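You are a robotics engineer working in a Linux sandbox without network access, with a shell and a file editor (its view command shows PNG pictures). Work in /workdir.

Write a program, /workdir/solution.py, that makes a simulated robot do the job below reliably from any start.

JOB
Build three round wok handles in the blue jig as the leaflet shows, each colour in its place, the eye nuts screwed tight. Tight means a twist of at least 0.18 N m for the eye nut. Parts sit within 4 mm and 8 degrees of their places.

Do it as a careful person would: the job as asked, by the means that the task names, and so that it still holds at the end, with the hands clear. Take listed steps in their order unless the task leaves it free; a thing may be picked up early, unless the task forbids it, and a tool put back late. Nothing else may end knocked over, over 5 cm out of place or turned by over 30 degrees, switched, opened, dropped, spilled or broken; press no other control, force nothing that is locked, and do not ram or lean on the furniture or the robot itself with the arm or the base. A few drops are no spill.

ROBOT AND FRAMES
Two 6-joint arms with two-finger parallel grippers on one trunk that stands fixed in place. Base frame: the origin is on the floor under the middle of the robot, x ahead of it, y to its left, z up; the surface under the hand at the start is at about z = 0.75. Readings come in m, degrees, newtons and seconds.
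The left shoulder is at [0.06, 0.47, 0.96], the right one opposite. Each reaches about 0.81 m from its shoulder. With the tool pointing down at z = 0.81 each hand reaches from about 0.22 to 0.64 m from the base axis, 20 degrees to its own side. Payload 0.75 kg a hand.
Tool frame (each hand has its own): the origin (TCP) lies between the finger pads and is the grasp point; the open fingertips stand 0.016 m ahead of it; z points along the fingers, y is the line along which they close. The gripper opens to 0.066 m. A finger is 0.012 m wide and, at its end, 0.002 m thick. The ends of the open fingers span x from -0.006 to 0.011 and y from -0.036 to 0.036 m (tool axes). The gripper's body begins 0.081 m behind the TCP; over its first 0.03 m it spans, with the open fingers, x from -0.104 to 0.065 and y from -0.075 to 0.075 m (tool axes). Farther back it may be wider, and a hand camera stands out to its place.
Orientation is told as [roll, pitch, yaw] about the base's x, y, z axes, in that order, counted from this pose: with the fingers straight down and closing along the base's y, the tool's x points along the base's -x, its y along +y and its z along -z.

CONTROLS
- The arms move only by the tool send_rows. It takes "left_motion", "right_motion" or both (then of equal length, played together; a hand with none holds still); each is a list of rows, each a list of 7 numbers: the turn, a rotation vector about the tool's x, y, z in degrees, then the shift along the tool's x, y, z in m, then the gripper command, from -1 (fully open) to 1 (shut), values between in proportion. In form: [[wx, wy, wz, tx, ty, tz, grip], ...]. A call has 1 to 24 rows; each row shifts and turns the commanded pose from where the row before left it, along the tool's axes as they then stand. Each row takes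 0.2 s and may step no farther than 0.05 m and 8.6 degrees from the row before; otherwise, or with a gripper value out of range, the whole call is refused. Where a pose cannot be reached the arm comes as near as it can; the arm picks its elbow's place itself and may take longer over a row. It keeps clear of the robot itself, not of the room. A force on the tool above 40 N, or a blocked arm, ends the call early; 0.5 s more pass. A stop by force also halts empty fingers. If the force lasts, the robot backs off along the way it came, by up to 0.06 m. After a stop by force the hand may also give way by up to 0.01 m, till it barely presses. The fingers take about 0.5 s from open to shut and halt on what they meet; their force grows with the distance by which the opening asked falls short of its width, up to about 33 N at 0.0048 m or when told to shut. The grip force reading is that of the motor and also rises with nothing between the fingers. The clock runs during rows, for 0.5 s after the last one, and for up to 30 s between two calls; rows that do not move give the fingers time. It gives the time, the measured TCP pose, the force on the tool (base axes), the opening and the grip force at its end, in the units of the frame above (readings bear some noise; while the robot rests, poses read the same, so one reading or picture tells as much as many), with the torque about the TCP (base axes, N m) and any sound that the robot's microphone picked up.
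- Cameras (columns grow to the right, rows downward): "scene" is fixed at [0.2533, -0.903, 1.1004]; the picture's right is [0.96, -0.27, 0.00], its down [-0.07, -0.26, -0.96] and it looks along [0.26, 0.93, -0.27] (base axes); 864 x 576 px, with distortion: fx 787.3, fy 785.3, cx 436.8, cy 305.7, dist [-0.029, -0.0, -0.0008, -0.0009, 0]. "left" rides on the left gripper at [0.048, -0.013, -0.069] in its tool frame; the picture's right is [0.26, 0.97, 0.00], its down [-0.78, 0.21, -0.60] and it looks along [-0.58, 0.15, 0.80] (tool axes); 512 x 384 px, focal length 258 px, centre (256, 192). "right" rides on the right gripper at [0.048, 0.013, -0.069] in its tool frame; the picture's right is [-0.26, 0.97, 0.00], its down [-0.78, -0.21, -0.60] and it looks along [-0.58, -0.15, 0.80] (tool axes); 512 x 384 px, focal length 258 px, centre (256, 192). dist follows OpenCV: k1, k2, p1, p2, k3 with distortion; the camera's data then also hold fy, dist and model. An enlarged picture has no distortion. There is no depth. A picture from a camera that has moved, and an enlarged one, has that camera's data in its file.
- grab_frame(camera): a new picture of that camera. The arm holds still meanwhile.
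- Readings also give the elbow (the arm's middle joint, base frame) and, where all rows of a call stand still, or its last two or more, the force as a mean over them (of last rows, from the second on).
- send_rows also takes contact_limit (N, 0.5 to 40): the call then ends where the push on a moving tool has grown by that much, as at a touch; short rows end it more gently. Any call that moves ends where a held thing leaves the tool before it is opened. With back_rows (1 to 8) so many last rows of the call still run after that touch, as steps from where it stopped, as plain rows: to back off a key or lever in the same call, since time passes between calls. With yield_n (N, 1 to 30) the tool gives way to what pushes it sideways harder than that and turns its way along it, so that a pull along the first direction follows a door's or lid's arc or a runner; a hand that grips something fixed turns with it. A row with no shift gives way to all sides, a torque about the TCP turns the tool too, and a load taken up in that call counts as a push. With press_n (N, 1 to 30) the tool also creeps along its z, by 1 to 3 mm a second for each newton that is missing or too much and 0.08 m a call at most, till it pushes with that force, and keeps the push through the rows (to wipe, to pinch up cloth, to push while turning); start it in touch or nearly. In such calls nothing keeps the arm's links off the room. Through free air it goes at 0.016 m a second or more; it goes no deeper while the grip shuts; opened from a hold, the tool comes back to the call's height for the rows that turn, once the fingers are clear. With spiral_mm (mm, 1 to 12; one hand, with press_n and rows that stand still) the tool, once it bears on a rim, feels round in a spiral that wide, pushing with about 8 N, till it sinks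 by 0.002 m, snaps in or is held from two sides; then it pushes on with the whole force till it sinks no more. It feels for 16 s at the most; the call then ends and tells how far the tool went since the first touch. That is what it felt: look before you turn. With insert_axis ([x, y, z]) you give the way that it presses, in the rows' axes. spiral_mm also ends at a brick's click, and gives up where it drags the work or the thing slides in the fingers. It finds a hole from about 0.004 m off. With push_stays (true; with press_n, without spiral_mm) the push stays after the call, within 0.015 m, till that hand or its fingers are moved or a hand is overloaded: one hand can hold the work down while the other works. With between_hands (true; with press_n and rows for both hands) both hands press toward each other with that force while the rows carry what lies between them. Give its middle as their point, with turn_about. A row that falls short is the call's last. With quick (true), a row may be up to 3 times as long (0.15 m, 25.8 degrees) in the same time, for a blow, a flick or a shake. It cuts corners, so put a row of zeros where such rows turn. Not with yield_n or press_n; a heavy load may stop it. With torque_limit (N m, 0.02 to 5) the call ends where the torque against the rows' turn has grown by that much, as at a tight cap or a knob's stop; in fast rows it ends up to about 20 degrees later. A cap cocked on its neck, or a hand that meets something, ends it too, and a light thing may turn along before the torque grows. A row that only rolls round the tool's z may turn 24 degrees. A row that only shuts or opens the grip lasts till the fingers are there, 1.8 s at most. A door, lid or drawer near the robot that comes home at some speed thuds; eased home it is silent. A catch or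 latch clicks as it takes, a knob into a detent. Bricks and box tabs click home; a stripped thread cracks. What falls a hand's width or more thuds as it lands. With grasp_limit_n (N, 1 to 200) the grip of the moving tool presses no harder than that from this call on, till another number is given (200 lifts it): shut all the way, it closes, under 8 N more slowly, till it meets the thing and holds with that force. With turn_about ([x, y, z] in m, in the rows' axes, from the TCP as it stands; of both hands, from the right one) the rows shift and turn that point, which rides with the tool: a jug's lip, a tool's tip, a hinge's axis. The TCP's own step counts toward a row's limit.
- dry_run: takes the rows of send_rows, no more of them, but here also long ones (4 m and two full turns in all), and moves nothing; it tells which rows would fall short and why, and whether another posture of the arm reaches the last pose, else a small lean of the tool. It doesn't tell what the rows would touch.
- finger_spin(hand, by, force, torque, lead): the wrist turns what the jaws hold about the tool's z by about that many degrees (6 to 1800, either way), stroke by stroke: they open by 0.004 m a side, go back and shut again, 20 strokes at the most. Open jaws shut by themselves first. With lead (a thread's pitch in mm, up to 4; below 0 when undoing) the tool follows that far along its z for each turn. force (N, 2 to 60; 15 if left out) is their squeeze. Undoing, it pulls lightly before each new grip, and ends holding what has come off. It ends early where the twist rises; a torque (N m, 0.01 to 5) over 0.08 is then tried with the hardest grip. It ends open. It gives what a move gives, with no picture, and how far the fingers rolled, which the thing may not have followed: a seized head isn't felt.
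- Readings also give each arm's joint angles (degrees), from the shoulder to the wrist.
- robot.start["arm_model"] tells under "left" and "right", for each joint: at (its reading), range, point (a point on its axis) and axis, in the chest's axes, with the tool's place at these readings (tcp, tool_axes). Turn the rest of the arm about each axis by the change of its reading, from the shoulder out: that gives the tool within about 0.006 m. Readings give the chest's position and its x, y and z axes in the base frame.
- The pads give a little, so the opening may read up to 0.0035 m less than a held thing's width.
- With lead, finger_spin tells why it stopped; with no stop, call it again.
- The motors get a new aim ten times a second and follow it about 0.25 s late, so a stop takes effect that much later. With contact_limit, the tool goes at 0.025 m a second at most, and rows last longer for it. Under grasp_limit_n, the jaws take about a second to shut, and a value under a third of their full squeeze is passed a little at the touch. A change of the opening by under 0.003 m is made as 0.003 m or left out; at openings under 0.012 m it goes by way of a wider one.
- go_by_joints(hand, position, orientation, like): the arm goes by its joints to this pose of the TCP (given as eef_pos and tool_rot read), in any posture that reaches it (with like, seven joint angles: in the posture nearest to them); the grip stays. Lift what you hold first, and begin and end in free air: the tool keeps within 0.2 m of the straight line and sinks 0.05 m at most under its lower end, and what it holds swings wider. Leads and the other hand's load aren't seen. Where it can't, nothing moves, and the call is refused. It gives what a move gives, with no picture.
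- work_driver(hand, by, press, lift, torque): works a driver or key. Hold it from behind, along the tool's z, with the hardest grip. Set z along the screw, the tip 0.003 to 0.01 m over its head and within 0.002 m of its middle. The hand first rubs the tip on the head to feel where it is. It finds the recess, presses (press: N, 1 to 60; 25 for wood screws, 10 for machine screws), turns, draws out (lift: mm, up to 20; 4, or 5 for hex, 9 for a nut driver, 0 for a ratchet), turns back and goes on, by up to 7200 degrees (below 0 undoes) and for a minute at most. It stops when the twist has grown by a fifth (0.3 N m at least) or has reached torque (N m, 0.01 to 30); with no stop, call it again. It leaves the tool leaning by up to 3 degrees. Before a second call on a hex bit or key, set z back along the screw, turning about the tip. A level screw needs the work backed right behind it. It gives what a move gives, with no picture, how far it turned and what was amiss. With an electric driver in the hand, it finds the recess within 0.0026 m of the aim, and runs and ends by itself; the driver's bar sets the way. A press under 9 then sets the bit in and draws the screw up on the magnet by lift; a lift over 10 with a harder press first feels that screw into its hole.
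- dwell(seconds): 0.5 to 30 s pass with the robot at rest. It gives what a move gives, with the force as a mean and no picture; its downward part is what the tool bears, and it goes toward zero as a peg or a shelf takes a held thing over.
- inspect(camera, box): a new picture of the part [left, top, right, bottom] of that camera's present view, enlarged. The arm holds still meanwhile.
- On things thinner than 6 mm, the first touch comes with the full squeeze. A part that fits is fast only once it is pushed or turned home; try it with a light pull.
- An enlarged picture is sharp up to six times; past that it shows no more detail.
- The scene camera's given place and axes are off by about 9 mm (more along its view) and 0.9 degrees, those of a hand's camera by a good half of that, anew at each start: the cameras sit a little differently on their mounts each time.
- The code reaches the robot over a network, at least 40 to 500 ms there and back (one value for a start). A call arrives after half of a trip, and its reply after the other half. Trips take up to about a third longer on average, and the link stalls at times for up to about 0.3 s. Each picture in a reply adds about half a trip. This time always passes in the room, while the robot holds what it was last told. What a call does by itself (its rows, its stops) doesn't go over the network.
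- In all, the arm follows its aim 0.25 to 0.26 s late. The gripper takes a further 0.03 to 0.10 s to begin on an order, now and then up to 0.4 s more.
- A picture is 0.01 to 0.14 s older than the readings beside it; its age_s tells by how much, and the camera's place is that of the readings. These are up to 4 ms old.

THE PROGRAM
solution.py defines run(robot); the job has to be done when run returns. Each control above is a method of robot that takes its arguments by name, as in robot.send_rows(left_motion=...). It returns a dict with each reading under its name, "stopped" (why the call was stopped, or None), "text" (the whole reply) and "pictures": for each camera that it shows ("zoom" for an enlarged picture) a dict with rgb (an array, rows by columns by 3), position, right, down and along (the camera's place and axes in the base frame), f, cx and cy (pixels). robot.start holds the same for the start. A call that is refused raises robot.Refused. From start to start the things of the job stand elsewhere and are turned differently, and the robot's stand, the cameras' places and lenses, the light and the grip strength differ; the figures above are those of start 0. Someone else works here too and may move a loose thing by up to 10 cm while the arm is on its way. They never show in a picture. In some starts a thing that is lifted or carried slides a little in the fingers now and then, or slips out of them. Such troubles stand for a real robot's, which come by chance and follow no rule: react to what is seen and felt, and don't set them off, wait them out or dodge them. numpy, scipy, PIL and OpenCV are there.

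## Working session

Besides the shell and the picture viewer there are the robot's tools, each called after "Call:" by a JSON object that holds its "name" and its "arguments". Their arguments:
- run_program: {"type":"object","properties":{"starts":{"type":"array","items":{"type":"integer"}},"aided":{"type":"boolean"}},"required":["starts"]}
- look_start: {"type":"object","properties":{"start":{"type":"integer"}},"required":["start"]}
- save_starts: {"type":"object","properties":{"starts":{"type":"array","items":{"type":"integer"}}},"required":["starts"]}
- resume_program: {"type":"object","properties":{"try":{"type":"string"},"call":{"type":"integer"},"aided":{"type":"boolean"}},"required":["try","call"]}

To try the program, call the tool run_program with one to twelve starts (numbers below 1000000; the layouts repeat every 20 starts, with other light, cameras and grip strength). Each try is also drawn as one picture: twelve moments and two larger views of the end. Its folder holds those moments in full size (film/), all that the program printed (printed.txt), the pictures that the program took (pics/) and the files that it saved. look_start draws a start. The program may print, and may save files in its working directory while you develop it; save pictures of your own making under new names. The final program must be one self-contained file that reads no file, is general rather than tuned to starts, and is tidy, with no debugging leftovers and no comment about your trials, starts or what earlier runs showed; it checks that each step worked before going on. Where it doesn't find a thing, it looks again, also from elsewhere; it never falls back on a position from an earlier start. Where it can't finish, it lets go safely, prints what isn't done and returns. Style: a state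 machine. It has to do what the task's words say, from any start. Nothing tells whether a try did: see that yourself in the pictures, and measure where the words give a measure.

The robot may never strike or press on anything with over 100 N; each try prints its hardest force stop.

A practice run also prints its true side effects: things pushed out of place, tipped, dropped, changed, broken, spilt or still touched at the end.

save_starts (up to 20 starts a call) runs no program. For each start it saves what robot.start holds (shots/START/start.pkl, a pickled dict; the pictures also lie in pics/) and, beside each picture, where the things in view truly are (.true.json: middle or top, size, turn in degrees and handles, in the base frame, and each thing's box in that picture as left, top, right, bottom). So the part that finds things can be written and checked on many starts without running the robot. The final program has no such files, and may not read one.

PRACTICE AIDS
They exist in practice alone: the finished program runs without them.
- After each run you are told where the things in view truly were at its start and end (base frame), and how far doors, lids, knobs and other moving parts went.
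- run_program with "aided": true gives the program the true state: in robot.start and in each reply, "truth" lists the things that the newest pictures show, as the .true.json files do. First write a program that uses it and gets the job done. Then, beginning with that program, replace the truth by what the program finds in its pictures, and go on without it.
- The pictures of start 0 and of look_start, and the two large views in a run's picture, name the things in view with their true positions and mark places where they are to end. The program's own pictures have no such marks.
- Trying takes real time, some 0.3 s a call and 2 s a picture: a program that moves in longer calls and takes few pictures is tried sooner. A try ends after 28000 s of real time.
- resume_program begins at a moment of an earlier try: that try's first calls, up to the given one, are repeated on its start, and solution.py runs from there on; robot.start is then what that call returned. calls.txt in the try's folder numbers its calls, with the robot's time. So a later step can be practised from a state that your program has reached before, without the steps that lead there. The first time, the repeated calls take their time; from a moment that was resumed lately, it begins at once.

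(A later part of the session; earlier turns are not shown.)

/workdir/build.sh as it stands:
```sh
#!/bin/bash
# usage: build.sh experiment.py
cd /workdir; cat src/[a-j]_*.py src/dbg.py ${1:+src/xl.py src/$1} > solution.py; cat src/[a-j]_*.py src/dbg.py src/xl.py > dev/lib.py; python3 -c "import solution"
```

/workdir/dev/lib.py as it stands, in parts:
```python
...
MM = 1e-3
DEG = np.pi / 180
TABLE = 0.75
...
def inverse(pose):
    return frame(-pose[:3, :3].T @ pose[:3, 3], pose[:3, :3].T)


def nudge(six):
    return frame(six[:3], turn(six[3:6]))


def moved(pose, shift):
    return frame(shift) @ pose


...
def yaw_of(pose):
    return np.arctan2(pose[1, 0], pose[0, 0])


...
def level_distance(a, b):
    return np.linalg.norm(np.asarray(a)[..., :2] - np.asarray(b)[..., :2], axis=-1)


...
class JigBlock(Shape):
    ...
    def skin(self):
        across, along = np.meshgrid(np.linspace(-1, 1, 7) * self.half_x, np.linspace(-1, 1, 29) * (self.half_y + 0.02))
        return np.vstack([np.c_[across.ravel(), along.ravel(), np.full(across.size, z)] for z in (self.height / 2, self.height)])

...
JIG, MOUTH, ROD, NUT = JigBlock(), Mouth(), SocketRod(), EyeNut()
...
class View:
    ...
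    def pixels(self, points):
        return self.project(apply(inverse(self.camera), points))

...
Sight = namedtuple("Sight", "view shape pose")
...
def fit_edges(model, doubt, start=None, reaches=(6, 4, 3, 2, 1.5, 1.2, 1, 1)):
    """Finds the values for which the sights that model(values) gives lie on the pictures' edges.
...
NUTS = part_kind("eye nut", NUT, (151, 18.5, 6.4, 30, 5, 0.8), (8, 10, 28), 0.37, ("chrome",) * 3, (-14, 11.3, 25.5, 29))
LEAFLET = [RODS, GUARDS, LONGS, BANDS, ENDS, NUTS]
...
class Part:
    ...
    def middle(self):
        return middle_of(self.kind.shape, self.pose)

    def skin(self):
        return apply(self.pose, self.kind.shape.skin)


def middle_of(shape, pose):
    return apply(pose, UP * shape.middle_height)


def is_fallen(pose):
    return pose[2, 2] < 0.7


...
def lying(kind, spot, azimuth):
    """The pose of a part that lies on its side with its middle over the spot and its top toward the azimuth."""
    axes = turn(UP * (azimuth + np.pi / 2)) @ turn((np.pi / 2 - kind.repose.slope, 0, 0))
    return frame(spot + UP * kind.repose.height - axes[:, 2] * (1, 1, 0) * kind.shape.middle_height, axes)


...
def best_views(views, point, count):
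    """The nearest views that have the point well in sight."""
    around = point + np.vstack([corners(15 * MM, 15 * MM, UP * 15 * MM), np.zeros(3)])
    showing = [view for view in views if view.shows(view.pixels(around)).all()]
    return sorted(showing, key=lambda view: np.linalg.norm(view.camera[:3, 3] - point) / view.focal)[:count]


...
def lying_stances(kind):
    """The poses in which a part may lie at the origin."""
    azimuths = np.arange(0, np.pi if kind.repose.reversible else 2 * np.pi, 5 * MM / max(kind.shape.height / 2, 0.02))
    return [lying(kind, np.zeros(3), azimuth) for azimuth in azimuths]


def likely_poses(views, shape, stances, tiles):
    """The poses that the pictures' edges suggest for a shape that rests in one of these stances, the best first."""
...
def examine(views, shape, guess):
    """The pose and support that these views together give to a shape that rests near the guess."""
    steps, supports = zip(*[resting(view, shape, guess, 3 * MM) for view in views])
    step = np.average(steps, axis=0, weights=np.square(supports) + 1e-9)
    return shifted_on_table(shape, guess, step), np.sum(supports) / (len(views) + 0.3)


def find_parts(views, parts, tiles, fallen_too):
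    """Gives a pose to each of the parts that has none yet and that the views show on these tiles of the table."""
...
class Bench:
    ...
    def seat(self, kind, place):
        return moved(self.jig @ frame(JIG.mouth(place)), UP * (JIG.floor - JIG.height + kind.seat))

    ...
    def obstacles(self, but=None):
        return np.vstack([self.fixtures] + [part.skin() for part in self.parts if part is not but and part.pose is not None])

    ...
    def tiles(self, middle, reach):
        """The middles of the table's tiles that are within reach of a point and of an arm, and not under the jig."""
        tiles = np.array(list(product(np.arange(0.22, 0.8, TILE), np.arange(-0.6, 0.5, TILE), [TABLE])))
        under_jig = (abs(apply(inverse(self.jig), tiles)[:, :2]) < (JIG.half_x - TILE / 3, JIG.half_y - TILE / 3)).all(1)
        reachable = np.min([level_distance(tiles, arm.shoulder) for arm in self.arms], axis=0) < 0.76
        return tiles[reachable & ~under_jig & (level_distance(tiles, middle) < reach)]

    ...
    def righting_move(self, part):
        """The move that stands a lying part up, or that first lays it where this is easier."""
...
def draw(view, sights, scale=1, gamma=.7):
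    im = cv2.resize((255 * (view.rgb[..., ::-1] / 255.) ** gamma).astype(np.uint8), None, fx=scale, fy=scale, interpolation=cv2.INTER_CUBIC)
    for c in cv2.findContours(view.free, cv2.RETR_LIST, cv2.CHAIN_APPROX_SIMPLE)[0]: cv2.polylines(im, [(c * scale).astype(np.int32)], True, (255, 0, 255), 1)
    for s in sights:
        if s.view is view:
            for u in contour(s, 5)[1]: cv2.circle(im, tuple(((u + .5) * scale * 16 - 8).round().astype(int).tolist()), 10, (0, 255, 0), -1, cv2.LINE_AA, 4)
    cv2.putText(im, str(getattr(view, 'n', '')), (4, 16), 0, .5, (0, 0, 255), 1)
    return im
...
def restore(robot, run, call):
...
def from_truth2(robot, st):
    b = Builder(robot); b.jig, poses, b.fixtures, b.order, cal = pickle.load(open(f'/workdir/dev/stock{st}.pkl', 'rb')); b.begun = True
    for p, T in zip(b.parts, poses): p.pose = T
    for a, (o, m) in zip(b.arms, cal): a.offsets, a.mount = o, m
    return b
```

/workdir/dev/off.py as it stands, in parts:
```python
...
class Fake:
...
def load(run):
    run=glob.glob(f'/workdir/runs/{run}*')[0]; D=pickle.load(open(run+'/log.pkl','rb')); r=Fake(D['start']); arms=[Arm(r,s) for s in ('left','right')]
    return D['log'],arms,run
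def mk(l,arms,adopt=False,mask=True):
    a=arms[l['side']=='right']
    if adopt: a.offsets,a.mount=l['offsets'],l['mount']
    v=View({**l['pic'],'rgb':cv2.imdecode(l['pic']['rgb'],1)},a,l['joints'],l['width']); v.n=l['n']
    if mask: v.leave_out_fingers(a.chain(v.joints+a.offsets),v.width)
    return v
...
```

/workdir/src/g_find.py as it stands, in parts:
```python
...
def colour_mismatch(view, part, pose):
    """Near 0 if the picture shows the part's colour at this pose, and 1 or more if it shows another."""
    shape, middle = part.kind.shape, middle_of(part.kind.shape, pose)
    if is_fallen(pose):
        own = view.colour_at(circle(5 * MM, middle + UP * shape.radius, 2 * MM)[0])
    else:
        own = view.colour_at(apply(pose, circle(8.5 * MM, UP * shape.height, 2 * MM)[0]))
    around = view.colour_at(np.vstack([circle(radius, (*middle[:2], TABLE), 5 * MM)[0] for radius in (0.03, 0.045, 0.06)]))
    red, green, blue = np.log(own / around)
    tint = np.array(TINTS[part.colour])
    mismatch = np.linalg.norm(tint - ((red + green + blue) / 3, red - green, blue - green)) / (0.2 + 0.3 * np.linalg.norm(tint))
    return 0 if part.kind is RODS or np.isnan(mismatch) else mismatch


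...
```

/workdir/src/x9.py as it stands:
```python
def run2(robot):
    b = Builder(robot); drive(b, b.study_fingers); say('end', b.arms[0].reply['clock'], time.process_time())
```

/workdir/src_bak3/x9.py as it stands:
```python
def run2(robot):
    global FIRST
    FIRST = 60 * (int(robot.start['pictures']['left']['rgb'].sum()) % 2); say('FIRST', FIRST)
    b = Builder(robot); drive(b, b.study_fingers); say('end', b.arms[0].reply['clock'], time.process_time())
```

```bash
cd /workdir && cat > dev/t31.py <<'EOF'
from off import *
lib.say=lambda *a:print(*a)
def case(run,k,lo,hi,name,colour,near):
    log,arms,d=load(run); b,_=restore(Fake(pickle.load(open(d+'/log.pkl','rb'))['start']),run,k)
    b.views=[mk(l,b.arms) for l in log if l['kind']=='pic' and lo<l['n']<=hi]
    c=[p for p in b.parts if p.kind.name==name and p.colour==colour and p.place is None]
    p=min(c,key=lambda p:0 if p.pose is None else level_distance(p.foot,near)); p.pose=None
    t=time.time(); find_parts(b.views,b.parts,b.tiles(np.array(near),0.15 if hi-lo<20 else np.inf),True); print(run,len(b.views),'%.0fs'%(time.time()-t))
    if p.pose is not None:
        vs=best_views(b.views,p.middle,3); ims=[]
        for v in vs:
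            u=v.pixels(p.middle).astype(int); im=draw(v,[Sight(v,p.kind.shape,inverse(v.camera)@p.pose)],4); im=np.pad(im,((200,200),(200,200),(0,0))); ims.append(im[u[1]*4:u[1]*4+400,u[0]*4:u[0]*4+400])
        t=time.time(); m=b.righting_move(p); print(' righting',m.cost,m.arm and m.arm.side,None if m.target is None else (m.target[:3,3],m.target[2,2]),'%.0fs'%(time.time()-t))
        return np.hstack(ims)
R=[case('024_start15',372,334,372,'long grip','black',(0.254,-0.155,.75)),case('025_start22',863,848,863,'eye nut','chrome',(0.32,0,.75)),case('024_start17',848,833,848,'eye nut','chrome',(0.32,0,.75))]
cv2.imwrite('/workdir/v/a.png',np.vstack([r for r in R if r is not None]))
EOF
cd dev && python3 t31.py
```

```text
  found black long grip [ 263.61 -156.37  765.7 ] FALLEN -149 0.76
024_start15 18 28s
 righting 2.3909641974722193 right (array([0.37, 0.06, 0.75]), np.float64(1.0)) 1sTraceback (most recent call last):
  File "/workdir/dev/t31.py", line 15, in <module>
    R=[case('024_start15',372,334,372,'long grip','black',(0.254,-0.155,.75)),case('025_start22',863,848,863,'eye nut','chrome',(0.32,0,.75)),case('024_start17',848,833,848,'eye nut','chrome',(0.32,0,.75))]
                                                                              ~~~~^^^^^^^^^^^^^^^^^^^^^^^^^^^^^^^^^^^^^^^^^^^^^^^^^^^^^^^^^^^
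  File "/workdir/dev/t31.py", line 4, in case
    log,arms,d=load(run); b,_=restore(Fake(pickle.load(open(d+'/log.pkl','rb'))['start']),run,k)
               ~~~~^^^^^
  File "/workdir/dev/off.py", line 8, in load
    run=glob.glob(f'/workdir/runs/{run}*')[0]; D=pickle.load(open(run+'/log.pkl','rb')); r=Fake(D['start']); arms=[Arm(r,s) for s in ('left','right')]
                                                                                                                   ~~~^^^^^
  File "/workdir/dev/lib.py", line 477, in __init__
    self.told_mount = inverse(self.rest_pose) @ self.told_camera(robot.start["pictures"][side])
                                                                 ~~~~~~~~~~~~~~~~~~~~~~~^^^^^^
KeyError: 'left'
```

```bash
cd /workdir/dev && sed -i "s/log,arms,d=load(run); b,_=restore(Fake(pickle.load(open(d+'\/log.pkl','rb'))\['start'\]),run,k)/d=glob.glob(f'\/workdir\/runs\/{run}*')[0]; D=pickle.load(open(d+'\/log.pkl','rb')); log=D['log']; b,_=restore(Fake(D['start']),run,k)/" t31.py && python3 t31.py
```

```text
  found black long grip [ 263.61 -156.37  765.7 ] FALLEN -149 0.76
024_start15 18 25s
 righting 2.3909641974722193 right (array([0.37, 0.06, 0.75]), np.float64(1.0)) 1s
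  found chrome eye nut [320.68   5.99 770.  ]  151 0.42
025_start22 6 5s
 righting inf None None 0s
  found chrome eye nut [314.92  -0.39 770.  ]  119 0.48
024_start17 6 5s
 righting inf None None 0s
```

View /workdir/v/a.png

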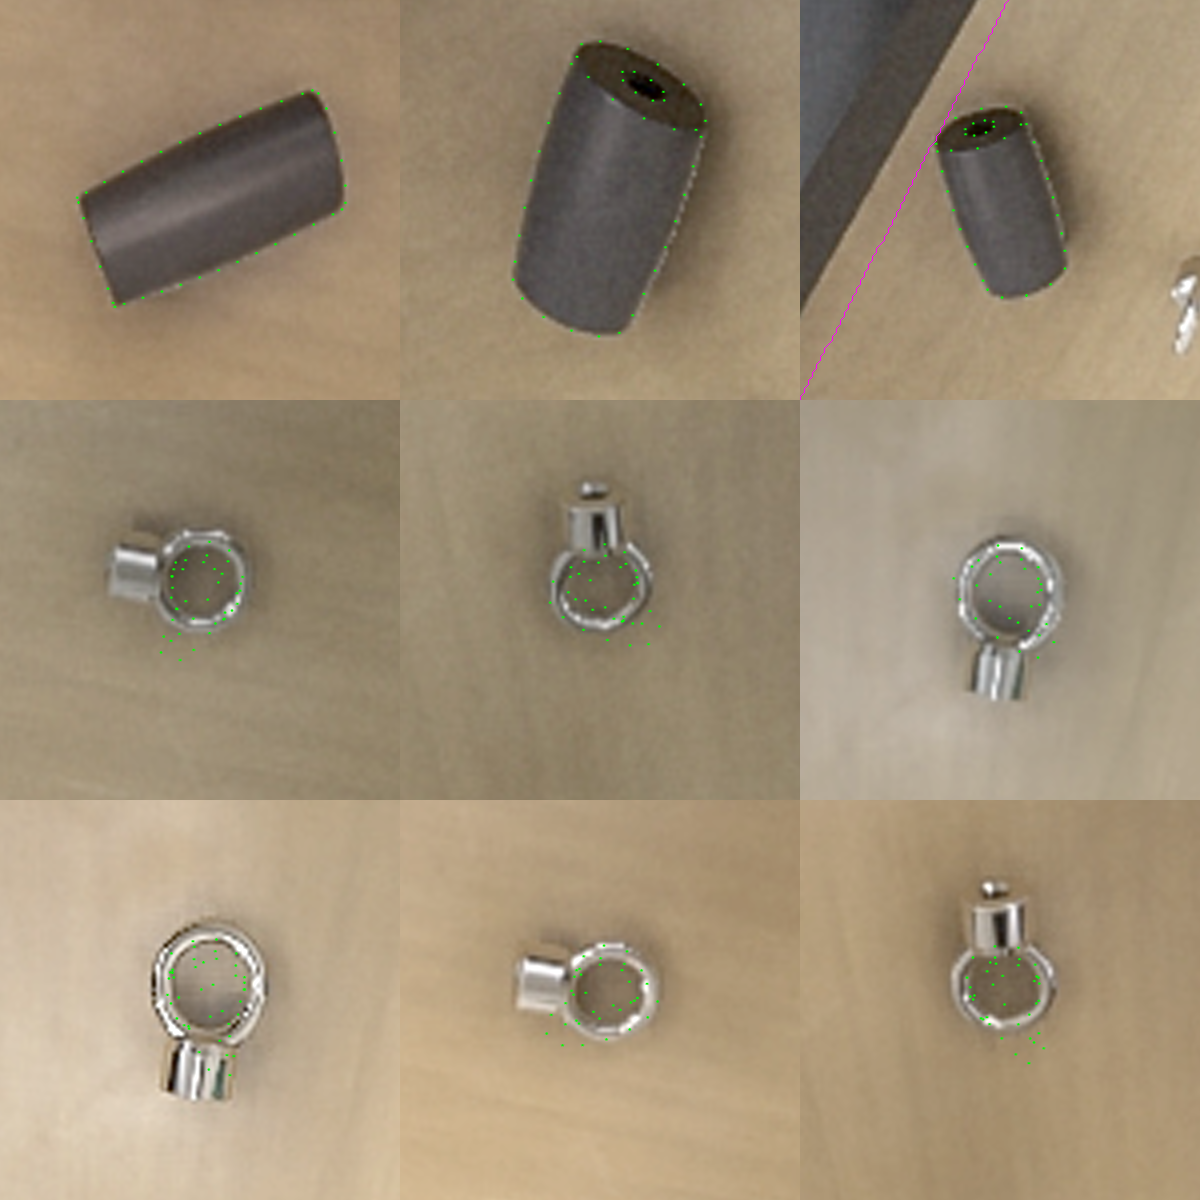

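```bash
cd /workdir/dev && cat > t32.py <<'EOF'
from off import *
def case(run,k,lo,hi,near):
    d=glob.glob(f'/workdir/runs/{run}*')[0]; D=pickle.load(open(d+'/log.pkl','rb')); log=D['log']; b,_=restore(Fake(D['start']),run,k)
    b.views=[mk(l,b.arms) for l in log if l['kind']=='pic' and lo<l['n']<=hi]
    G=likely_poses(b.views,NUT,lying_stances(NUTS),b.tiles(np.array(near),0.06)); R=[]
    for g in G:
        near5=best_views(b.views,g[:3,3],5); pose,s=examine(near5,NUT,g); R.append((s,pose)); print(run,middle_of(NUT,g)*1e3,'%.0f'%(yaw_of(g)/DEG),'%.2f'%s)
    pose=max(R,key=lambda r:r[0])[1]; mid=middle_of(NUT,pose)
    # free fit
    vs=best_views(b.views,mid,6)
    def model(x): return [Sight(v,NUT,moved(inverse(v.camera)@pose@nudge(x[:6]),(x[6+2*i],x[7+2*i],0))) for i,v in enumerate(vs)]
    f=fit_edges(model,[3*MM]*3+[8*DEG]*3+[1.5*MM]*(2*len(vs))); P=pose@nudge(f.values[:6]); print(' free',f.support,'foot z',P[2,3]-TABLE,'slope',np.arcsin(P[2,2])/DEG,'roll',np.arcsin(P[2,0])/DEG)
    ims=[]
    for v in vs[:3]:
        u=v.pixels(mid).astype(int); im=draw(v,[Sight(v,NUT,inverse(v.camera)@pose)],6); im=np.pad(im,((200,200),(200,200),(0,0))); ims.append(im[u[1]*6:u[1]*6+400,u[0]*6:u[0]*6+400])
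    return np.hstack(ims)
R=[case('025_start22',863,848,863,(0.32,0,.75)),case('024_start17',848,833,848,(0.32,0,.75))]
cv2.imwrite('/workdir/v/a.png',np.vstack(R))
EOF
python3 t32.py
```

```text
025_start22 [321.25   1.25 756.46] 176 0.54
 free [0.57 0.49 0.56 0.65 0.63 0.53] foot z 0.011066272562412438 slope -14.516419908722648 roll -1.3151976740499358
024_start17 [316.25  -6.25 756.46] 176 0.54
 free [0.59 0.55 0.56 0.58 0.67 0.65] foot z 0.01084693917841728 slope -14.182838449810673 roll 4.035399037554695
```

```bash
cd /workdir/dev && sed -i "s/'%.2f'%s)$/'%.2f'%s, np.array([colour_mismatch(v,b.parts[-1],pose) for v in near5]))/" t32.py && python3 t32.py
```

```text
025_start22 [321.25   1.25 756.46] 176 0.54 [2.33 1.98 3.31 2.25 1.58]
 free [0.57 0.49 0.56 0.65 0.63 0.53] foot z 0.011066272562412438 slope -14.516419908722648 roll -1.3151976740499358
024_start17 [316.25  -6.25 756.46] 176 0.54 [2.84 2.74 1.94 1.68 1.84]
 free [0.59 0.55 0.56 0.58 0.67 0.65] foot z 0.01084693917841728 slope -14.182838449810673 roll 4.035399037554695
```

View /workdir/v/a.png

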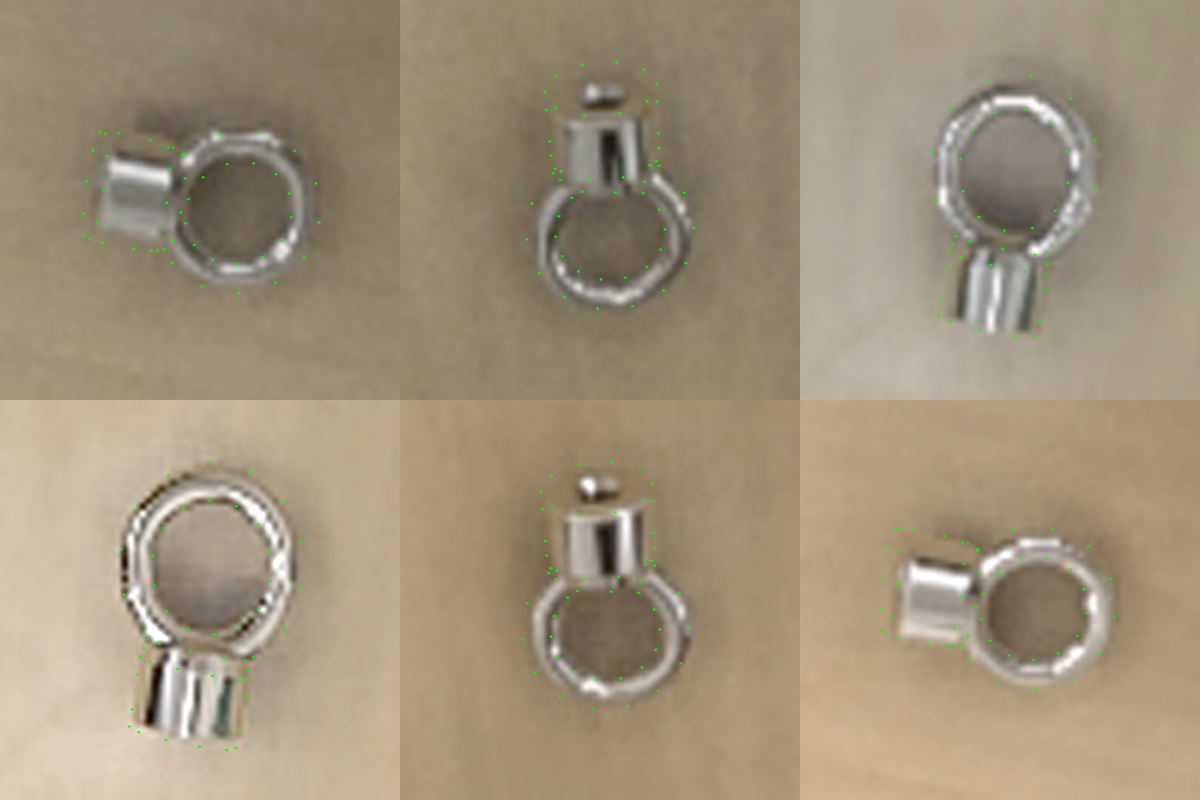

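```bash
cd /workdir && sed -i 's/    return 0 if part.kind is RODS or np.isnan(mismatch) else mismatch/    return 0 if shape is ROD or shape is NUT and is_fallen(pose) or np.isnan(mismatch) else mismatch/' src/g_find.py && ./build.sh x9.py && cd dev && python3 t31.py && cat > t33.py <<'EOF'
from off import *
lib.say=lambda *a:None
rng=np.random.default_rng(int(sys.argv[1]))
for kind in map(LEAFLET.__getitem__,map(int,sys.argv[2:])):
  out=[]; t=time.time()
  for n in range(10):
    b=from_truth2(Fake(pickle.load(open(f'/workdir/shots/0/start.pkl','rb'))),0)
    for k in LEAFLET[:LEAFLET.index(kind)]:
        for i,p in enumerate([p for p in b.parts if p.kind is k]): p.pose,p.place=b.seat(k,i),i
    p=[p for p in b.parts if p.kind is kind][0]
    while True:
        p.pose=lying(kind,np.array([rng.uniform(.25,.58),rng.uniform(-.35,.3),TABLE]),rng.uniform(0,6.28))
        if level_distance(p.skin()[::5,None],b.obstacles(p)).min()>.012: break
    s='%s %.0f:'%(p.middle[:2],np.arctan2(p.pose[1,2],p.pose[0,2])/DEG)
    for k in range(4):
        m=b.righting_move(p); s+=' %s%.0f'%(m.arm.side[0] if m.arm else '-',m.cost)
        if m.cost==np.inf: break
        p.pose=m.target
        if not is_fallen(p.pose): break
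    out.append(s)
  print(kind.name,' | '.join(out),'%.0fs'%(time.time()-t),flush=True)
EOF
(python3 t33.py 1 0 2 5 & python3 t33.py 2 3 4; wait)
```

```text
  found black long grip [ 263.61 -156.37  765.7 ] FALLEN -149 0.76
024_start15 18 26s
 righting 2.3909641974722193 right (array([0.37, 0.06, 0.75]), np.float64(1.0)) 1s
  found chrome eye nut [321.24  -0.32 756.46] FALLEN 175 0.54
025_start22 6 5s
 righting 22.93954306208742 right (array([ 0.3 , -0.19,  0.76]), np.float64(-0.24192189559966756)) 1s
  found chrome eye nut [315.82  -5.85 756.46] FALLEN 176 0.54
024_start17 6 5s
 righting 17.492873101089813 right (array([ 0.41, -0.38,  0.76]), np.float64(-0.24192189559966754)) 1s
socket rod [0.26 0.14] -166: l5 | [0.36 0.16] 109: l17 l2 | [ 0.32 -0.18] -90: r18 r2 | [ 0.26 -0.01] 165: r5 | [0.27 0.07] -53: -inf | [ 0.45 -0.18] -58: -inf | [ 0.42 -0.02] -89: l15 l5 | [0.3  0.18] -114: l3 | [ 0.51 -0.23] -71: r19 r2 | [ 0.34 -0.35] -128: r17 r2 14s
grip band [ 0.34 -0.16] -67: r7 | [0.28 0.04] -98: -inf | [ 0.31 -0.31] 99: r6 | [0.39 0.09] 152: l17 l2 | [0.46 0.28] -114: l4 | [0.42 0.23] -81: -inf | [0.35 0.25] 169: l1 | [0.32 0.22] -115: l3 | [0.42 0.04] -50: l12 l2 | [0.39 0.23] -139: l3 15s
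grip end [ 0.36 -0.01] 78: r11 r2 | [ 0.28 -0.32] -107: -inf | [0.4  0.23] -59: l10 l2 | [0.38 0.28] -147: l6 | [ 0.31 -0.23] -143: -inf | [ 0.29 -0.34] -60: r4 | [ 0.28 -0.06] 176: r6 | [0.42 0.28] 82: l6 | [0.35 0.25] -78: l2 | [ 0.25 -0.16] 4: r5 11s
long grip [0.32 0.07] -70: l16 l8 | [ 0.57 -0.25] 174: r17 r2 | [0.26 0.09] -29: l17 l8 | [0.33 0.15] 76: l2 | [ 0.52 -0.31] -63: r13 r3 | [ 0.3  -0.11] 114: r3 | [ 0.48 -0.23] 143: r13 | [ 0.25 -0.18] 152: r4 | [0.28 0.06] 137: r6 | [0.36 0.  ] 71: r11 r3 14s
eye nut [ 0.58 -0.19] 92: -inf | [ 0.27 -0.18] -85: -inf | [ 0.48 -0.27] 135: r13 | [0.39 0.08] 164: l22 l7 | [0.44 0.2 ] -99: l19 l9 | [ 0.37 -0.06] 132: r16 | [ 0.29 -0.22] 102: r7 | [ 0.35 -0.15] -152: -inf | [0.57 0.15] -75: -inf | [ 0.41 -0.21] 48: -inf 7s
```

Call:
{"name": "run_program", "arguments": {"starts": [40,41,42,43,44,45,46,47,48,49,50,51], "aided": true}}

```text
start 40: the program ran to its end; ended at 1036 s after 446 calls; force stops 0; side effects: none; picture: runs/026_start40/film.png
truly, at the start (base frame, m): socket rod middle [0.623, 0.285, 0.834], turned -90.0 degrees; flame guard middle [0.521, 0.33, 0.756], turned -104.0 degrees; beech long grip middle [0.597, -0.258, 0.781], turned -105.0 degrees; red grip band middle [0.467, 0.146, 0.756], turned -98.0 degrees; green grip end middle [0.48, -0.403, 0.765], turned -107.0 degrees; socket rod middle [0.623, 0.225, 0.834], turned -90.0 degrees; flame guard middle [0.399, 0.179, 0.756], turned -61.0 degrees; green long grip middle [0.564, -0.418, 0.781], turned -58.0 degrees; white grip band middle [0.445, 0.338, 0.756], turned -80.0 degrees; black grip end middle [0.437, -0.272, 0.765], turned -103.0 degrees; socket rod middle [0.623, 0.165, 0.834], turned -90.0 degrees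; flame guard middle [0.53, 0.192, 0.756], turned -102.0 degrees; black long grip middle [0.657, -0.11, 0.781], turned -70.0 degrees; yellow grip band middle [0.467, 0.201, 0.756], turned -92.0 degrees; beech grip end middle [0.626, -0.196, 0.765], turned -127.0 degrees; eye nut middle [0.369, -0.112, 0.77], turned -124.0 degrees
truly, at the end (base frame, m): socket rod middle [0.498, -0.115, 0.836], turned -90.0 degrees; flame guard middle [0.499, -0.03, 0.797], turned -178.0 degrees; beech long grip middle [0.597, -0.258, 0.781], turned -105.0 degrees; red grip band middle [0.467, 0.146, 0.756], turned -98.0 degrees; green grip end middle [0.48, -0.403, 0.765], turned -107.0 degrees; socket rod middle [0.498, -0.03, 0.836], turned -90.0 degrees; flame guard middle [0.498, 0.056, 0.797], turned -34.0 degrees; green long grip middle [0.564, -0.418, 0.781], turned -58.0 degrees; white grip band middle [0.445, 0.338, 0.756], turned -80.0 degrees; black grip end middle [0.437, -0.272, 0.765], turned -103.0 degrees; socket rod middle [0.498, 0.055, 0.836], turned -90.0 degrees; flame guard middle [0.497, -0.115, 0.797], turned -157.0 degrees; black long grip middle [0.498, -0.116, 0.834], turned -62.0 degrees; yellow grip band middle [0.467, 0.201, 0.756], turned -92.0 degrees; beech grip end middle [0.626, -0.196, 0.765], turned -127.0 degrees; eye nut middle [0.369, -0.112, 0.77], turned -124.0 degrees
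The steel socket rod is at place 2.
The steel socket rod is at place 3.
The steel socket rod is at place 2.
The steel socket rod is at place 1.
The steel flame guard is at place 3.
Trouble: the steel flame guard is not in the fingers
Trouble: the steel flame guard is not in the fingers
Trouble: the steel flame guard is not in the fingers
Trouble: the steel flame guard is not in the fingers
Trouble: the steel flame guard is not in the fingers
The steel flame guard is at place 2.
The steel flame guard is at place 1.
The black long grip is at place 3.
Trouble: there is no free way for the right hand
Trouble: there is no free way for the right hand
Trouble: there is no free way for the right hand
Trouble: there is no free way for the right hand
Trouble: there is no free way for the right hand
Trouble: there is no free way for the right hand
Trouble: there is no free way for the right hand
Trouble: there is no free way for the right hand
Trouble: there is no free way for the right hand
Trouble: there is no free way for the right hand
Trouble: there is no free way for the right hand
Not done: long grip at place 1, long grip at place 2, grip band at place 1, grip band at place 2, grip band at place 3, grip end at place 1, grip end at place 2, grip end at place 3, eye nut at place 1, eye nut at place 2, eye nut at place 3.

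start 41: the program ran to its end; ended at 1898 s after 911 calls; force stops 0; side effects: none; picture: runs/026_start41/film.png
truly, at the start (base frame, m): socket rod middle [0.623, 0.285, 0.834], turned -90.0 degrees; flame guard middle [0.523, 0.326, 0.756], turned -93.0 degrees; beech long grip middle [0.652, -0.3, 0.781], turned -79.0 degrees; red grip band middle [0.368, 0.03, 0.756], turned -89.0 degrees; green grip end middle [0.603, -0.221, 0.765], turned -62.0 degrees; socket rod middle [0.623, 0.225, 0.834], turned -90.0 degrees; flame guard middle [0.539, 0.223, 0.756], turned -104.0 degrees; green long grip middle [0.506, -0.415, 0.781], turned -99.0 degrees; white grip band middle [0.343, 0.312, 0.756], turned -94.0 degrees; black grip end middle [0.494, -0.314, 0.765], turned -102.0 degrees; socket rod middle [0.623, 0.165, 0.834], turned -90.0 degrees; flame guard middle [0.583, 0.039, 0.756], turned -62.0 degrees; black long grip middle [0.616, -0.148, 0.781], turned -90.0 degrees; yellow grip band middle [0.391, 0.19, 0.756], turned -104.0 degrees; beech grip end middle [0.541, -0.215, 0.765], turned -85.0 degrees; eye nut middle [0.413, -0.214, 0.77], turned -77.0 degrees
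truly, at the end (base frame, m): socket rod middle [0.498, -0.115, 0.836], turned -94.0 degrees; flame guard middle [0.498, -0.03, 0.797], turned -112.0 degrees; beech long grip middle [0.498, 0.055, 0.834], turned -51.0 degrees; red grip band middle [0.498, 0.055, 0.871], turned -87.0 degrees; green grip end middle [0.498, 0.055, 0.892], turned -75.0 degrees; socket rod middle [0.498, -0.03, 0.836], turned -93.0 degrees; flame guard middle [0.497, -0.115, 0.797], turned -179.0 degrees; green long grip middle [0.497, -0.03, 0.834], turned -29.0 degrees; white grip band middle [0.498, -0.03, 0.871], turned 172.0 degrees; black grip end middle [0.498, -0.03, 0.892], turned -107.0 degrees; socket rod middle [0.498, 0.055, 0.836], turned -93.0 degrees; flame guard middle [0.498, 0.055, 0.797], turned -67.0 degrees; black long grip middle [0.497, -0.115, 0.834], turned -89.0 degrees; yellow grip band middle [0.498, -0.115, 0.871], turned -158.0 degrees; beech grip end middle [0.498, -0.115, 0.892], turned -111.0 degrees; eye nut middle [0.498, -0.03, 0.927], turned -164.0 degrees
The steel socket rod is at place 2.
The steel socket rod is at place 3.
The steel socket rod is at place 2.
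The steel socket rod is at place 1.
The steel flame guard is at place 3.
The steel flame guard is at place 2.
The steel flame guard is at place 1.
The black long grip is at place 3.
The green long grip is at place 2.
The beech long grip is at place 1.
The yellow grip band is at place 3.
The white grip band is at place 2.
The red grip band is at place 1.
The beech grip end is at place 3.
The black grip end is at place 2.
The green grip end is at place 1.
The chrome eye nut at place 3 is tight.
The chrome eye nut at place 2 is tight.
The chrome eye nut at place 1 is tight.
The three handles are built.

start 42: the program ran to its end; ended at 2067 s after 918 calls; force stops 0; side effects: none; picture: runs/026_start42/film.png
truly, at the start (base frame, m): socket rod middle [0.623, 0.285, 0.834], turned -90.0 degrees; flame guard middle [0.554, 0.341, 0.756], turned -87.0 degrees; beech long grip middle [0.597, -0.297, 0.781], turned -122.0 degrees; red grip band middle [0.355, 0.055, 0.756], turned -101.0 degrees; green grip end middle [0.413, -0.387, 0.765], turned -61.0 degrees; socket rod middle [0.623, 0.225, 0.834], turned -90.0 degrees; flame guard middle [0.537, 0.258, 0.756], turned -103.0 degrees; green long grip middle [0.627, -0.4, 0.781], turned -78.0 degrees; white grip band middle [0.466, 0.291, 0.756], turned -77.0 degrees; black grip end middle [0.534, -0.301, 0.765], turned -69.0 degrees; socket rod middle [0.623, 0.165, 0.834], turned -90.0 degrees; flame guard middle [0.605, 0.05, 0.756], turned -117.0 degrees; black long grip middle [0.632, -0.204, 0.781], turned -80.0 degrees; yellow grip band middle [0.443, 0.144, 0.756], turned -107.0 degrees; beech grip end middle [0.427, -0.113, 0.765], turned -81.0 degrees; eye nut middle [0.363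, -0.177, 0.77], turned -57.0 degrees
truly, at the end (base frame, m): socket rod middle [0.498, -0.115, 0.836], turned -93.0 degrees; flame guard middle [0.498, 0.055, 0.797], turned -124.0 degrees; beech long grip middle [0.498, 0.055, 0.834], turned -53.0 degrees; red grip band middle [0.498, 0.055, 0.871], turned -97.0 degrees; green grip end middle [0.498, 0.055, 0.892], turned 29.0 degrees; socket rod middle [0.498, -0.03, 0.836], turned -94.0 degrees; flame guard middle [0.498, -0.03, 0.797], turned 177.0 degrees; green long grip middle [0.498, -0.029, 0.834], turned -51.0 degrees; white grip band middle [0.498, -0.029, 0.871], turned -70.0 degrees; black grip end middle [0.498, -0.03, 0.892], turned -44.0 degrees; socket rod middle [0.498, 0.055, 0.836], turned -93.0 degrees; flame guard middle [0.498, -0.115, 0.797], turned 137.0 degrees; black long grip middle [0.498, -0.115, 0.834], turned -95.0 degrees; yellow grip band middle [0.498, -0.115, 0.871], turned -180.0 degrees; beech grip end middle [0.498, -0.115, 0.892], turned -108.0 degrees; eye nut middle [0.498, -0.03, 0.927], turned -176.0 degrees
The steel socket rod is at place 2.
The steel socket rod is at place 3.
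The steel socket rod is at place 2.
The steel socket rod is at place 1.
The steel flame guard is at place 3.
The steel flame guard is at place 2.
The steel flame guard is at place 1.
The black long grip is at place 3.
The green long grip is at place 2.
The beech long grip is at place 1.
The yellow grip band is at place 3.
The white grip band is at place 2.
The red grip band is at place 1.
The beech grip end is at place 3.
The black grip end is at place 2.
The green grip end is at place 1.
The chrome eye nut at place 3 is tight.
The chrome eye nut at place 2 is tight.
The chrome eye nut at place 1 is tight.
The three handles are built.

start 43: the program ran to its end; ended at 2293 s after 1051 calls; force stops 0; side effects: none; picture: runs/026_start43/film.png
truly, at the start (base frame, m): socket rod middle [0.623, 0.285, 0.834], turned -90.0 degrees; flame guard middle [0.539, 0.294, 0.756], turned -74.0 degrees; beech long grip middle [0.625, -0.273, 0.781], turned -105.0 degrees; red grip band middle [0.337, 0.033, 0.756], turned -119.0 degrees; green grip end middle [0.628, -0.345, 0.765], turned -87.0 degrees; socket rod middle [0.623, 0.225, 0.834], turned -90.0 degrees; flame guard middle [0.534, 0.218, 0.756], turned -93.0 degrees; green long grip middle [0.546, -0.412, 0.781], turned -87.0 degrees; white grip band middle [0.332, 0.273, 0.756], turned -89.0 degrees; black grip end middle [0.557, -0.332, 0.765], turned -85.0 degrees; socket rod middle [0.623, 0.165, 0.834], turned -90.0 degrees; flame guard middle [0.424, 0.089, 0.756], turned -79.0 degrees; black long grip middle [0.593, -0.154, 0.781], turned -112.0 degrees; yellow grip band middle [0.463, 0.193, 0.756], turned -85.0 degrees; beech grip end middle [0.405, -0.252, 0.765], turned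 -112.0 degrees; eye nut middle [0.326, -0.196, 0.77], turned -68.0 degrees
truly, at the end (base frame, m): socket rod middle [0.498, -0.115, 0.836], turned -94.0 degrees; flame guard middle [0.498, 0.055, 0.797], turned -106.0 degrees; beech long grip middle [0.498, 0.055, 0.834], turned -54.0 degrees; red grip band middle [0.498, 0.055, 0.871], turned -114.0 degrees; green grip end middle [0.498, 0.055, 0.892], turned -28.0 degrees; socket rod middle [0.498, 0.055, 0.836], turned -93.0 degrees; flame guard middle [0.498, -0.03, 0.797], turned -80.0 degrees; green long grip middle [0.499, -0.03, 0.834], turned -41.0 degrees; white grip band middle [0.499, -0.03, 0.871], turned -54.0 degrees; black grip end middle [0.498, -0.03, 0.892], turned -54.0 degrees; socket rod middle [0.498, -0.03, 0.836], turned -94.0 degrees; flame guard middle [0.498, -0.115, 0.797], turned -123.0 degrees; black long grip middle [0.498, -0.115, 0.834], turned -145.0 degrees; yellow grip band middle [0.498, -0.115, 0.871], turned -162.0 degrees; beech grip end middle [0.498, -0.115, 0.892], turned -132.0 degrees; eye nut middle [0.498, -0.03, 0.927], turned -147.0 degrees
The steel socket rod is at place 2.
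The steel socket rod is at place 3.
The steel socket rod is at place 2.
Trouble: the steel socket rod is not where it was
The steel socket rod is at place 1.
The steel flame guard is at place 3.
Trouble: the steel flame guard is not in the fingers
Trouble: the steel flame guard is not in the fingers
Trouble: the steel flame guard is not in the fingers
Trouble: the steel flame guard is not in the fingers
Trouble: the steel flame guard is not in the fingers
Trouble: the steel flame guard is not in the fingers
Trouble: the steel flame guard is not in the fingers
Trouble: the steel flame guard is not in the fingers
The steel flame guard is at place 2.
The steel flame guard is at place 1.
The black long grip is at place 3.
The green long grip is at place 2.
The beech long grip is at place 1.
The yellow grip band is at place 3.
The white grip band is at place 2.
The red grip band is at place 1.
The beech grip end is at place 3.
The black grip end is at place 2.
The green grip end is at place 1.
The chrome eye nut at place 3 is tight.
The chrome eye nut at place 2 is tight.
The chrome eye nut at place 1 is tight.
The three handles are built.

start 44: the program ran to its end; ended at 2241 s after 1012 calls; force stops 0; side effects: none; picture: runs/026_start44/film.png
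truly, at the start (base frame, m): socket rod middle [0.623, 0.285, 0.834], turned -90.0 degrees; flame guard middle [0.558, 0.342, 0.756], turned -69.0 degrees; beech long grip middle [0.605, -0.277, 0.781], turned -119.0 degrees; red grip band middle [0.349, 0.079, 0.756], turned -128.0 degrees; green grip end middle [0.543, -0.358, 0.765], turned -106.0 degrees; socket rod middle [0.623, 0.225, 0.834], turned -90.0 degrees; flame guard middle [0.527, 0.216, 0.756], turned -84.0 degrees; green long grip middle [0.721, -0.309, 0.781], turned -107.0 degrees; white grip band middle [0.396, 0.156, 0.756], turned -65.0 degrees; black grip end middle [0.549, -0.291, 0.765], turned -75.0 degrees; socket rod middle [0.623, 0.165, 0.834], turned -90.0 degrees; flame guard middle [0.578, 0.087, 0.756], turned -68.0 degrees; black long grip middle [0.638, -0.17, 0.781], turned -121.0 degrees; yellow grip band middle [0.35, 0.232, 0.756], turned -75.0 degrees; beech grip end middle [0.595, -0.093, 0.765], turned -124.0 degrees; eye nut middle [0.48, -0.238, 0.77], turned -104.0 degrees
truly, at the end (base frame, m): socket rod middle [0.498, -0.115, 0.836], turned -93.0 degrees; flame guard middle [0.498, -0.03, 0.797], turned -48.0 degrees; beech long grip middle [0.498, 0.055, 0.834], turned -78.0 degrees; red grip band middle [0.498, 0.055, 0.871], turned -114.0 degrees; green grip end middle [0.498, 0.055, 0.892], turned -131.0 degrees; socket rod middle [0.498, -0.03, 0.836], turned -93.0 degrees; flame guard middle [0.498, -0.115, 0.797], turned -165.0 degrees; green long grip middle [0.498, -0.03, 0.834], turned -73.0 degrees; white grip band middle [0.498, -0.03, 0.871], turned -30.0 degrees; black grip end middle [0.498, -0.03, 0.892], turned -50.0 degrees; socket rod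 middle [0.498, 0.055, 0.836], turned -93.0 degrees; flame guard middle [0.499, 0.055, 0.797], turned -124.0 degrees; black long grip middle [0.498, -0.115, 0.834], turned -127.0 degrees; yellow grip band middle [0.498, -0.115, 0.871], turned -131.0 degrees; beech grip end middle [0.498, -0.115, 0.892], turned 180.0 degrees; eye nut middle [0.498, 0.055, 0.927], turned -64.0 degrees
The steel socket rod is at place 2.
The steel socket rod is at place 3.
The steel socket rod is at place 2.
The steel socket rod is at place 1.
The steel flame guard is at place 3.
The steel flame guard is at place 2.
The steel flame guard is at place 1.
Trouble: the black long grip has slid in the fingers
The black long grip is at place 3.
The green long grip is at place 2.
The beech long grip is at place 1.
The yellow grip band is at place 3.
The white grip band is at place 2.
The red grip band is at place 1.
The beech grip end is at place 3.
The black grip end is at place 2.
The green grip end is at place 1.
The chrome eye nut at place 3 is tight.
The chrome eye nut at place 2 is tight.
Trouble: the chrome eye nut is not where it was
The chrome eye nut at place 1 is tight.
The three handles are built.

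start 45: the program ran to its end; ended at 2103 s after 890 calls; force stops 0; side effects: none; picture: runs/026_start45/film.png
truly, at the start (base frame, m): socket rod middle [0.623, 0.285, 0.834], turned -90.0 degrees; flame guard middle [0.406, 0.245, 0.756], turned -115.0 degrees; beech long grip middle [0.587, -0.261, 0.781], turned -121.0 degrees; red grip band middle [0.368, 0.021, 0.756], turned -95.0 degrees; green grip end middle [0.516, -0.371, 0.765], turned -55.0 degrees; socket rod middle [0.623, 0.225, 0.834], turned -90.0 degrees; flame guard middle [0.543, 0.241, 0.756], turned -117.0 degrees; green long grip middle [0.709, -0.321, 0.781], turned -64.0 degrees; white grip band middle [0.45, 0.338, 0.756], turned -72.0 degrees; black grip end middle [0.456, -0.31, 0.765], turned -67.0 degrees; socket rod middle [0.623, 0.165, 0.834], turned -90.0 degrees; flame guard middle [0.401, 0.141, 0.756], turned -89.0 degrees; black long grip middle [0.642, -0.201, 0.781], turned -124.0 degrees; yellow grip band middle [0.544, 0.159, 0.756], turned -125.0 degrees; beech grip end middle [0.489, -0.236, 0.765], turned -98.0 degrees; eye nut middle [0.378, -0.152, 0.77], turned -124.0 degrees
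truly, at the end (base frame, m): socket rod middle [0.498, -0.115, 0.836], turned -94.0 degrees; flame guard middle [0.497, 0.055, 0.797], turned -103.0 degrees; beech long grip middle [0.497, 0.055, 0.834], turned -131.0 degrees; red grip band middle [0.497, 0.055, 0.871], turned -88.0 degrees; green grip end middle [0.498, 0.055, 0.892], turned 21.0 degrees; socket rod middle [0.498, 0.055, 0.836], turned -93.0 degrees; flame guard middle [0.498, -0.03, 0.797], turned -130.0 degrees; white grip band middle [0.498, -0.03, 0.871], turned -161.0 degrees; black grip end middle [0.498, -0.03, 0.892], turned -72.0 degrees; flame guard middle [0.498, -0.115, 0.797], turned -125.0 degrees; black long grip middle [0.498, -0.115, 0.834], turned -123.0 degrees; yellow grip band middle [0.497, -0.115, 0.871], turned 167.0 degrees; beech grip end middle [0.497, -0.115, 0.892], turned -106.0 degrees; eye nut middle [0.498, 0.055, 0.927], turned -66.0 degrees; orange window seal middle [0.481, -0.567, 0.77], turned -90.0 degrees; window pane middle [0.559, -0.567, 0.77], turned -90.0 degrees
The steel socket rod is at place 2.
The steel socket rod is at place 3.
The steel socket rod is at place 2.
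Trouble: the steel socket rod is not where it was
The steel socket rod is at place 1.
The steel flame guard is at place 3.
The steel flame guard is at place 2.
The steel flame guard is at place 1.
The black long grip is at place 3.
The green long grip is at place 2.
The beech long grip is at place 1.
The yellow grip band is at place 3.
The white grip band is at place 2.
The red grip band is at place 1.
The beech grip end is at place 3.
The black grip end is at place 2.
The green grip end is at place 1.
The chrome eye nut at place 3 is tight.
The chrome eye nut at place 2 is tight.
The chrome eye nut at place 1 is tight.
The three handles are built.

start 46: the program ran to its end; ended at 1863 s after 880 calls; force stops 0; side effects: none; picture: runs/026_start46/film.png
truly, at the start (base frame, m): socket rod middle [0.623, 0.285, 0.834], turned -90.0 degrees; beech long grip middle [0.665, -0.222, 0.781], turned -103.0 degrees; red grip band middle [0.586, 0.046, 0.756], turned -58.0 degrees; green grip end middle [0.521, -0.405, 0.765], turned -106.0 degrees; socket rod middle [0.623, 0.225, 0.834], turned -90.0 degrees; flame guard middle [0.418, 0.096, 0.756], turned -96.0 degrees; green long grip middle [0.586, -0.394, 0.781], turned -117.0 degrees; white grip band middle [0.406, 0.255, 0.756], turned -74.0 degrees; black grip end middle [0.474, -0.203, 0.765], turned -66.0 degrees; socket rod middle [0.623, 0.165, 0.834], turned -90.0 degrees; flame guard middle [0.543, 0.19, 0.756], turned -56.0 degrees; black long grip middle [0.616, -0.204, 0.781], turned -93.0 degrees; yellow grip band middle [0.425, 0.18, 0.756], turned -104.0 degrees; beech grip end middle [0.54, -0.255, 0.765], turned -59.0 degrees; eye nut middle [0.379, -0.173, 0.77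], turned -129.0 degrees; eye nut middle [0.421, -0.258, 0.77], turned -106.0 degrees
truly, at the end (base frame, m): socket rod middle [0.498, -0.115, 0.836], turned -94.0 degrees; flame guard middle [0.497, 0.055, 0.797], turned -120.0 degrees; beech long grip middle [0.498, 0.055, 0.834], turned -101.0 degrees; red grip band middle [0.498, 0.055, 0.871], turned -101.0 degrees; green grip end middle [0.498, 0.055, 0.892], turned -149.0 degrees; socket rod middle [0.498, -0.03, 0.836], turned -93.0 degrees; flame guard middle [0.498, -0.115, 0.797], turned -142.0 degrees; green long grip middle [0.498, -0.03, 0.834], turned -93.0 degrees; white grip band middle [0.498, -0.03, 0.871], turned -165.0 degrees; black grip end middle [0.498, -0.03, 0.892], turned -94.0 degrees; socket rod middle [0.498, 0.055, 0.836], turned -93.0 degrees; flame guard middle [0.498, -0.03, 0.797], turned -40.0 degrees; black long grip middle [0.498, -0.115, 0.834], turned -99.0 degrees; yellow grip band middle [0.498, -0.115, 0.871], turned 179.0 degrees; beech grip end middle [0.498, -0.116, 0.892], turned -57.0 degrees; eye nut middle [0.498, -0.115, 0.927], turned -164.0 degrees
The steel socket rod is at place 2.
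The steel socket rod is at place 3.
The steel socket rod is at place 2.
The steel socket rod is at place 1.
The steel flame guard is at place 3.
The steel flame guard is at place 2.
The steel flame guard is at place 1.
The black long grip is at place 3.
The green long grip is at place 2.
The beech long grip is at place 1.
The yellow grip band is at place 3.
The white grip band is at place 2.
The red grip band is at place 1.
The beech grip end is at place 3.
The black grip end is at place 2.
The green grip end is at place 1.
The chrome eye nut at place 3 is tight.
The chrome eye nut at place 2 is tight.
The chrome eye nut at place 1 is tight.
The three handles are built.

start 47: the program ran to its end; ended at 2143 s after 951 calls; force stops 0; side effects: none; picture: runs/026_start47/film.png
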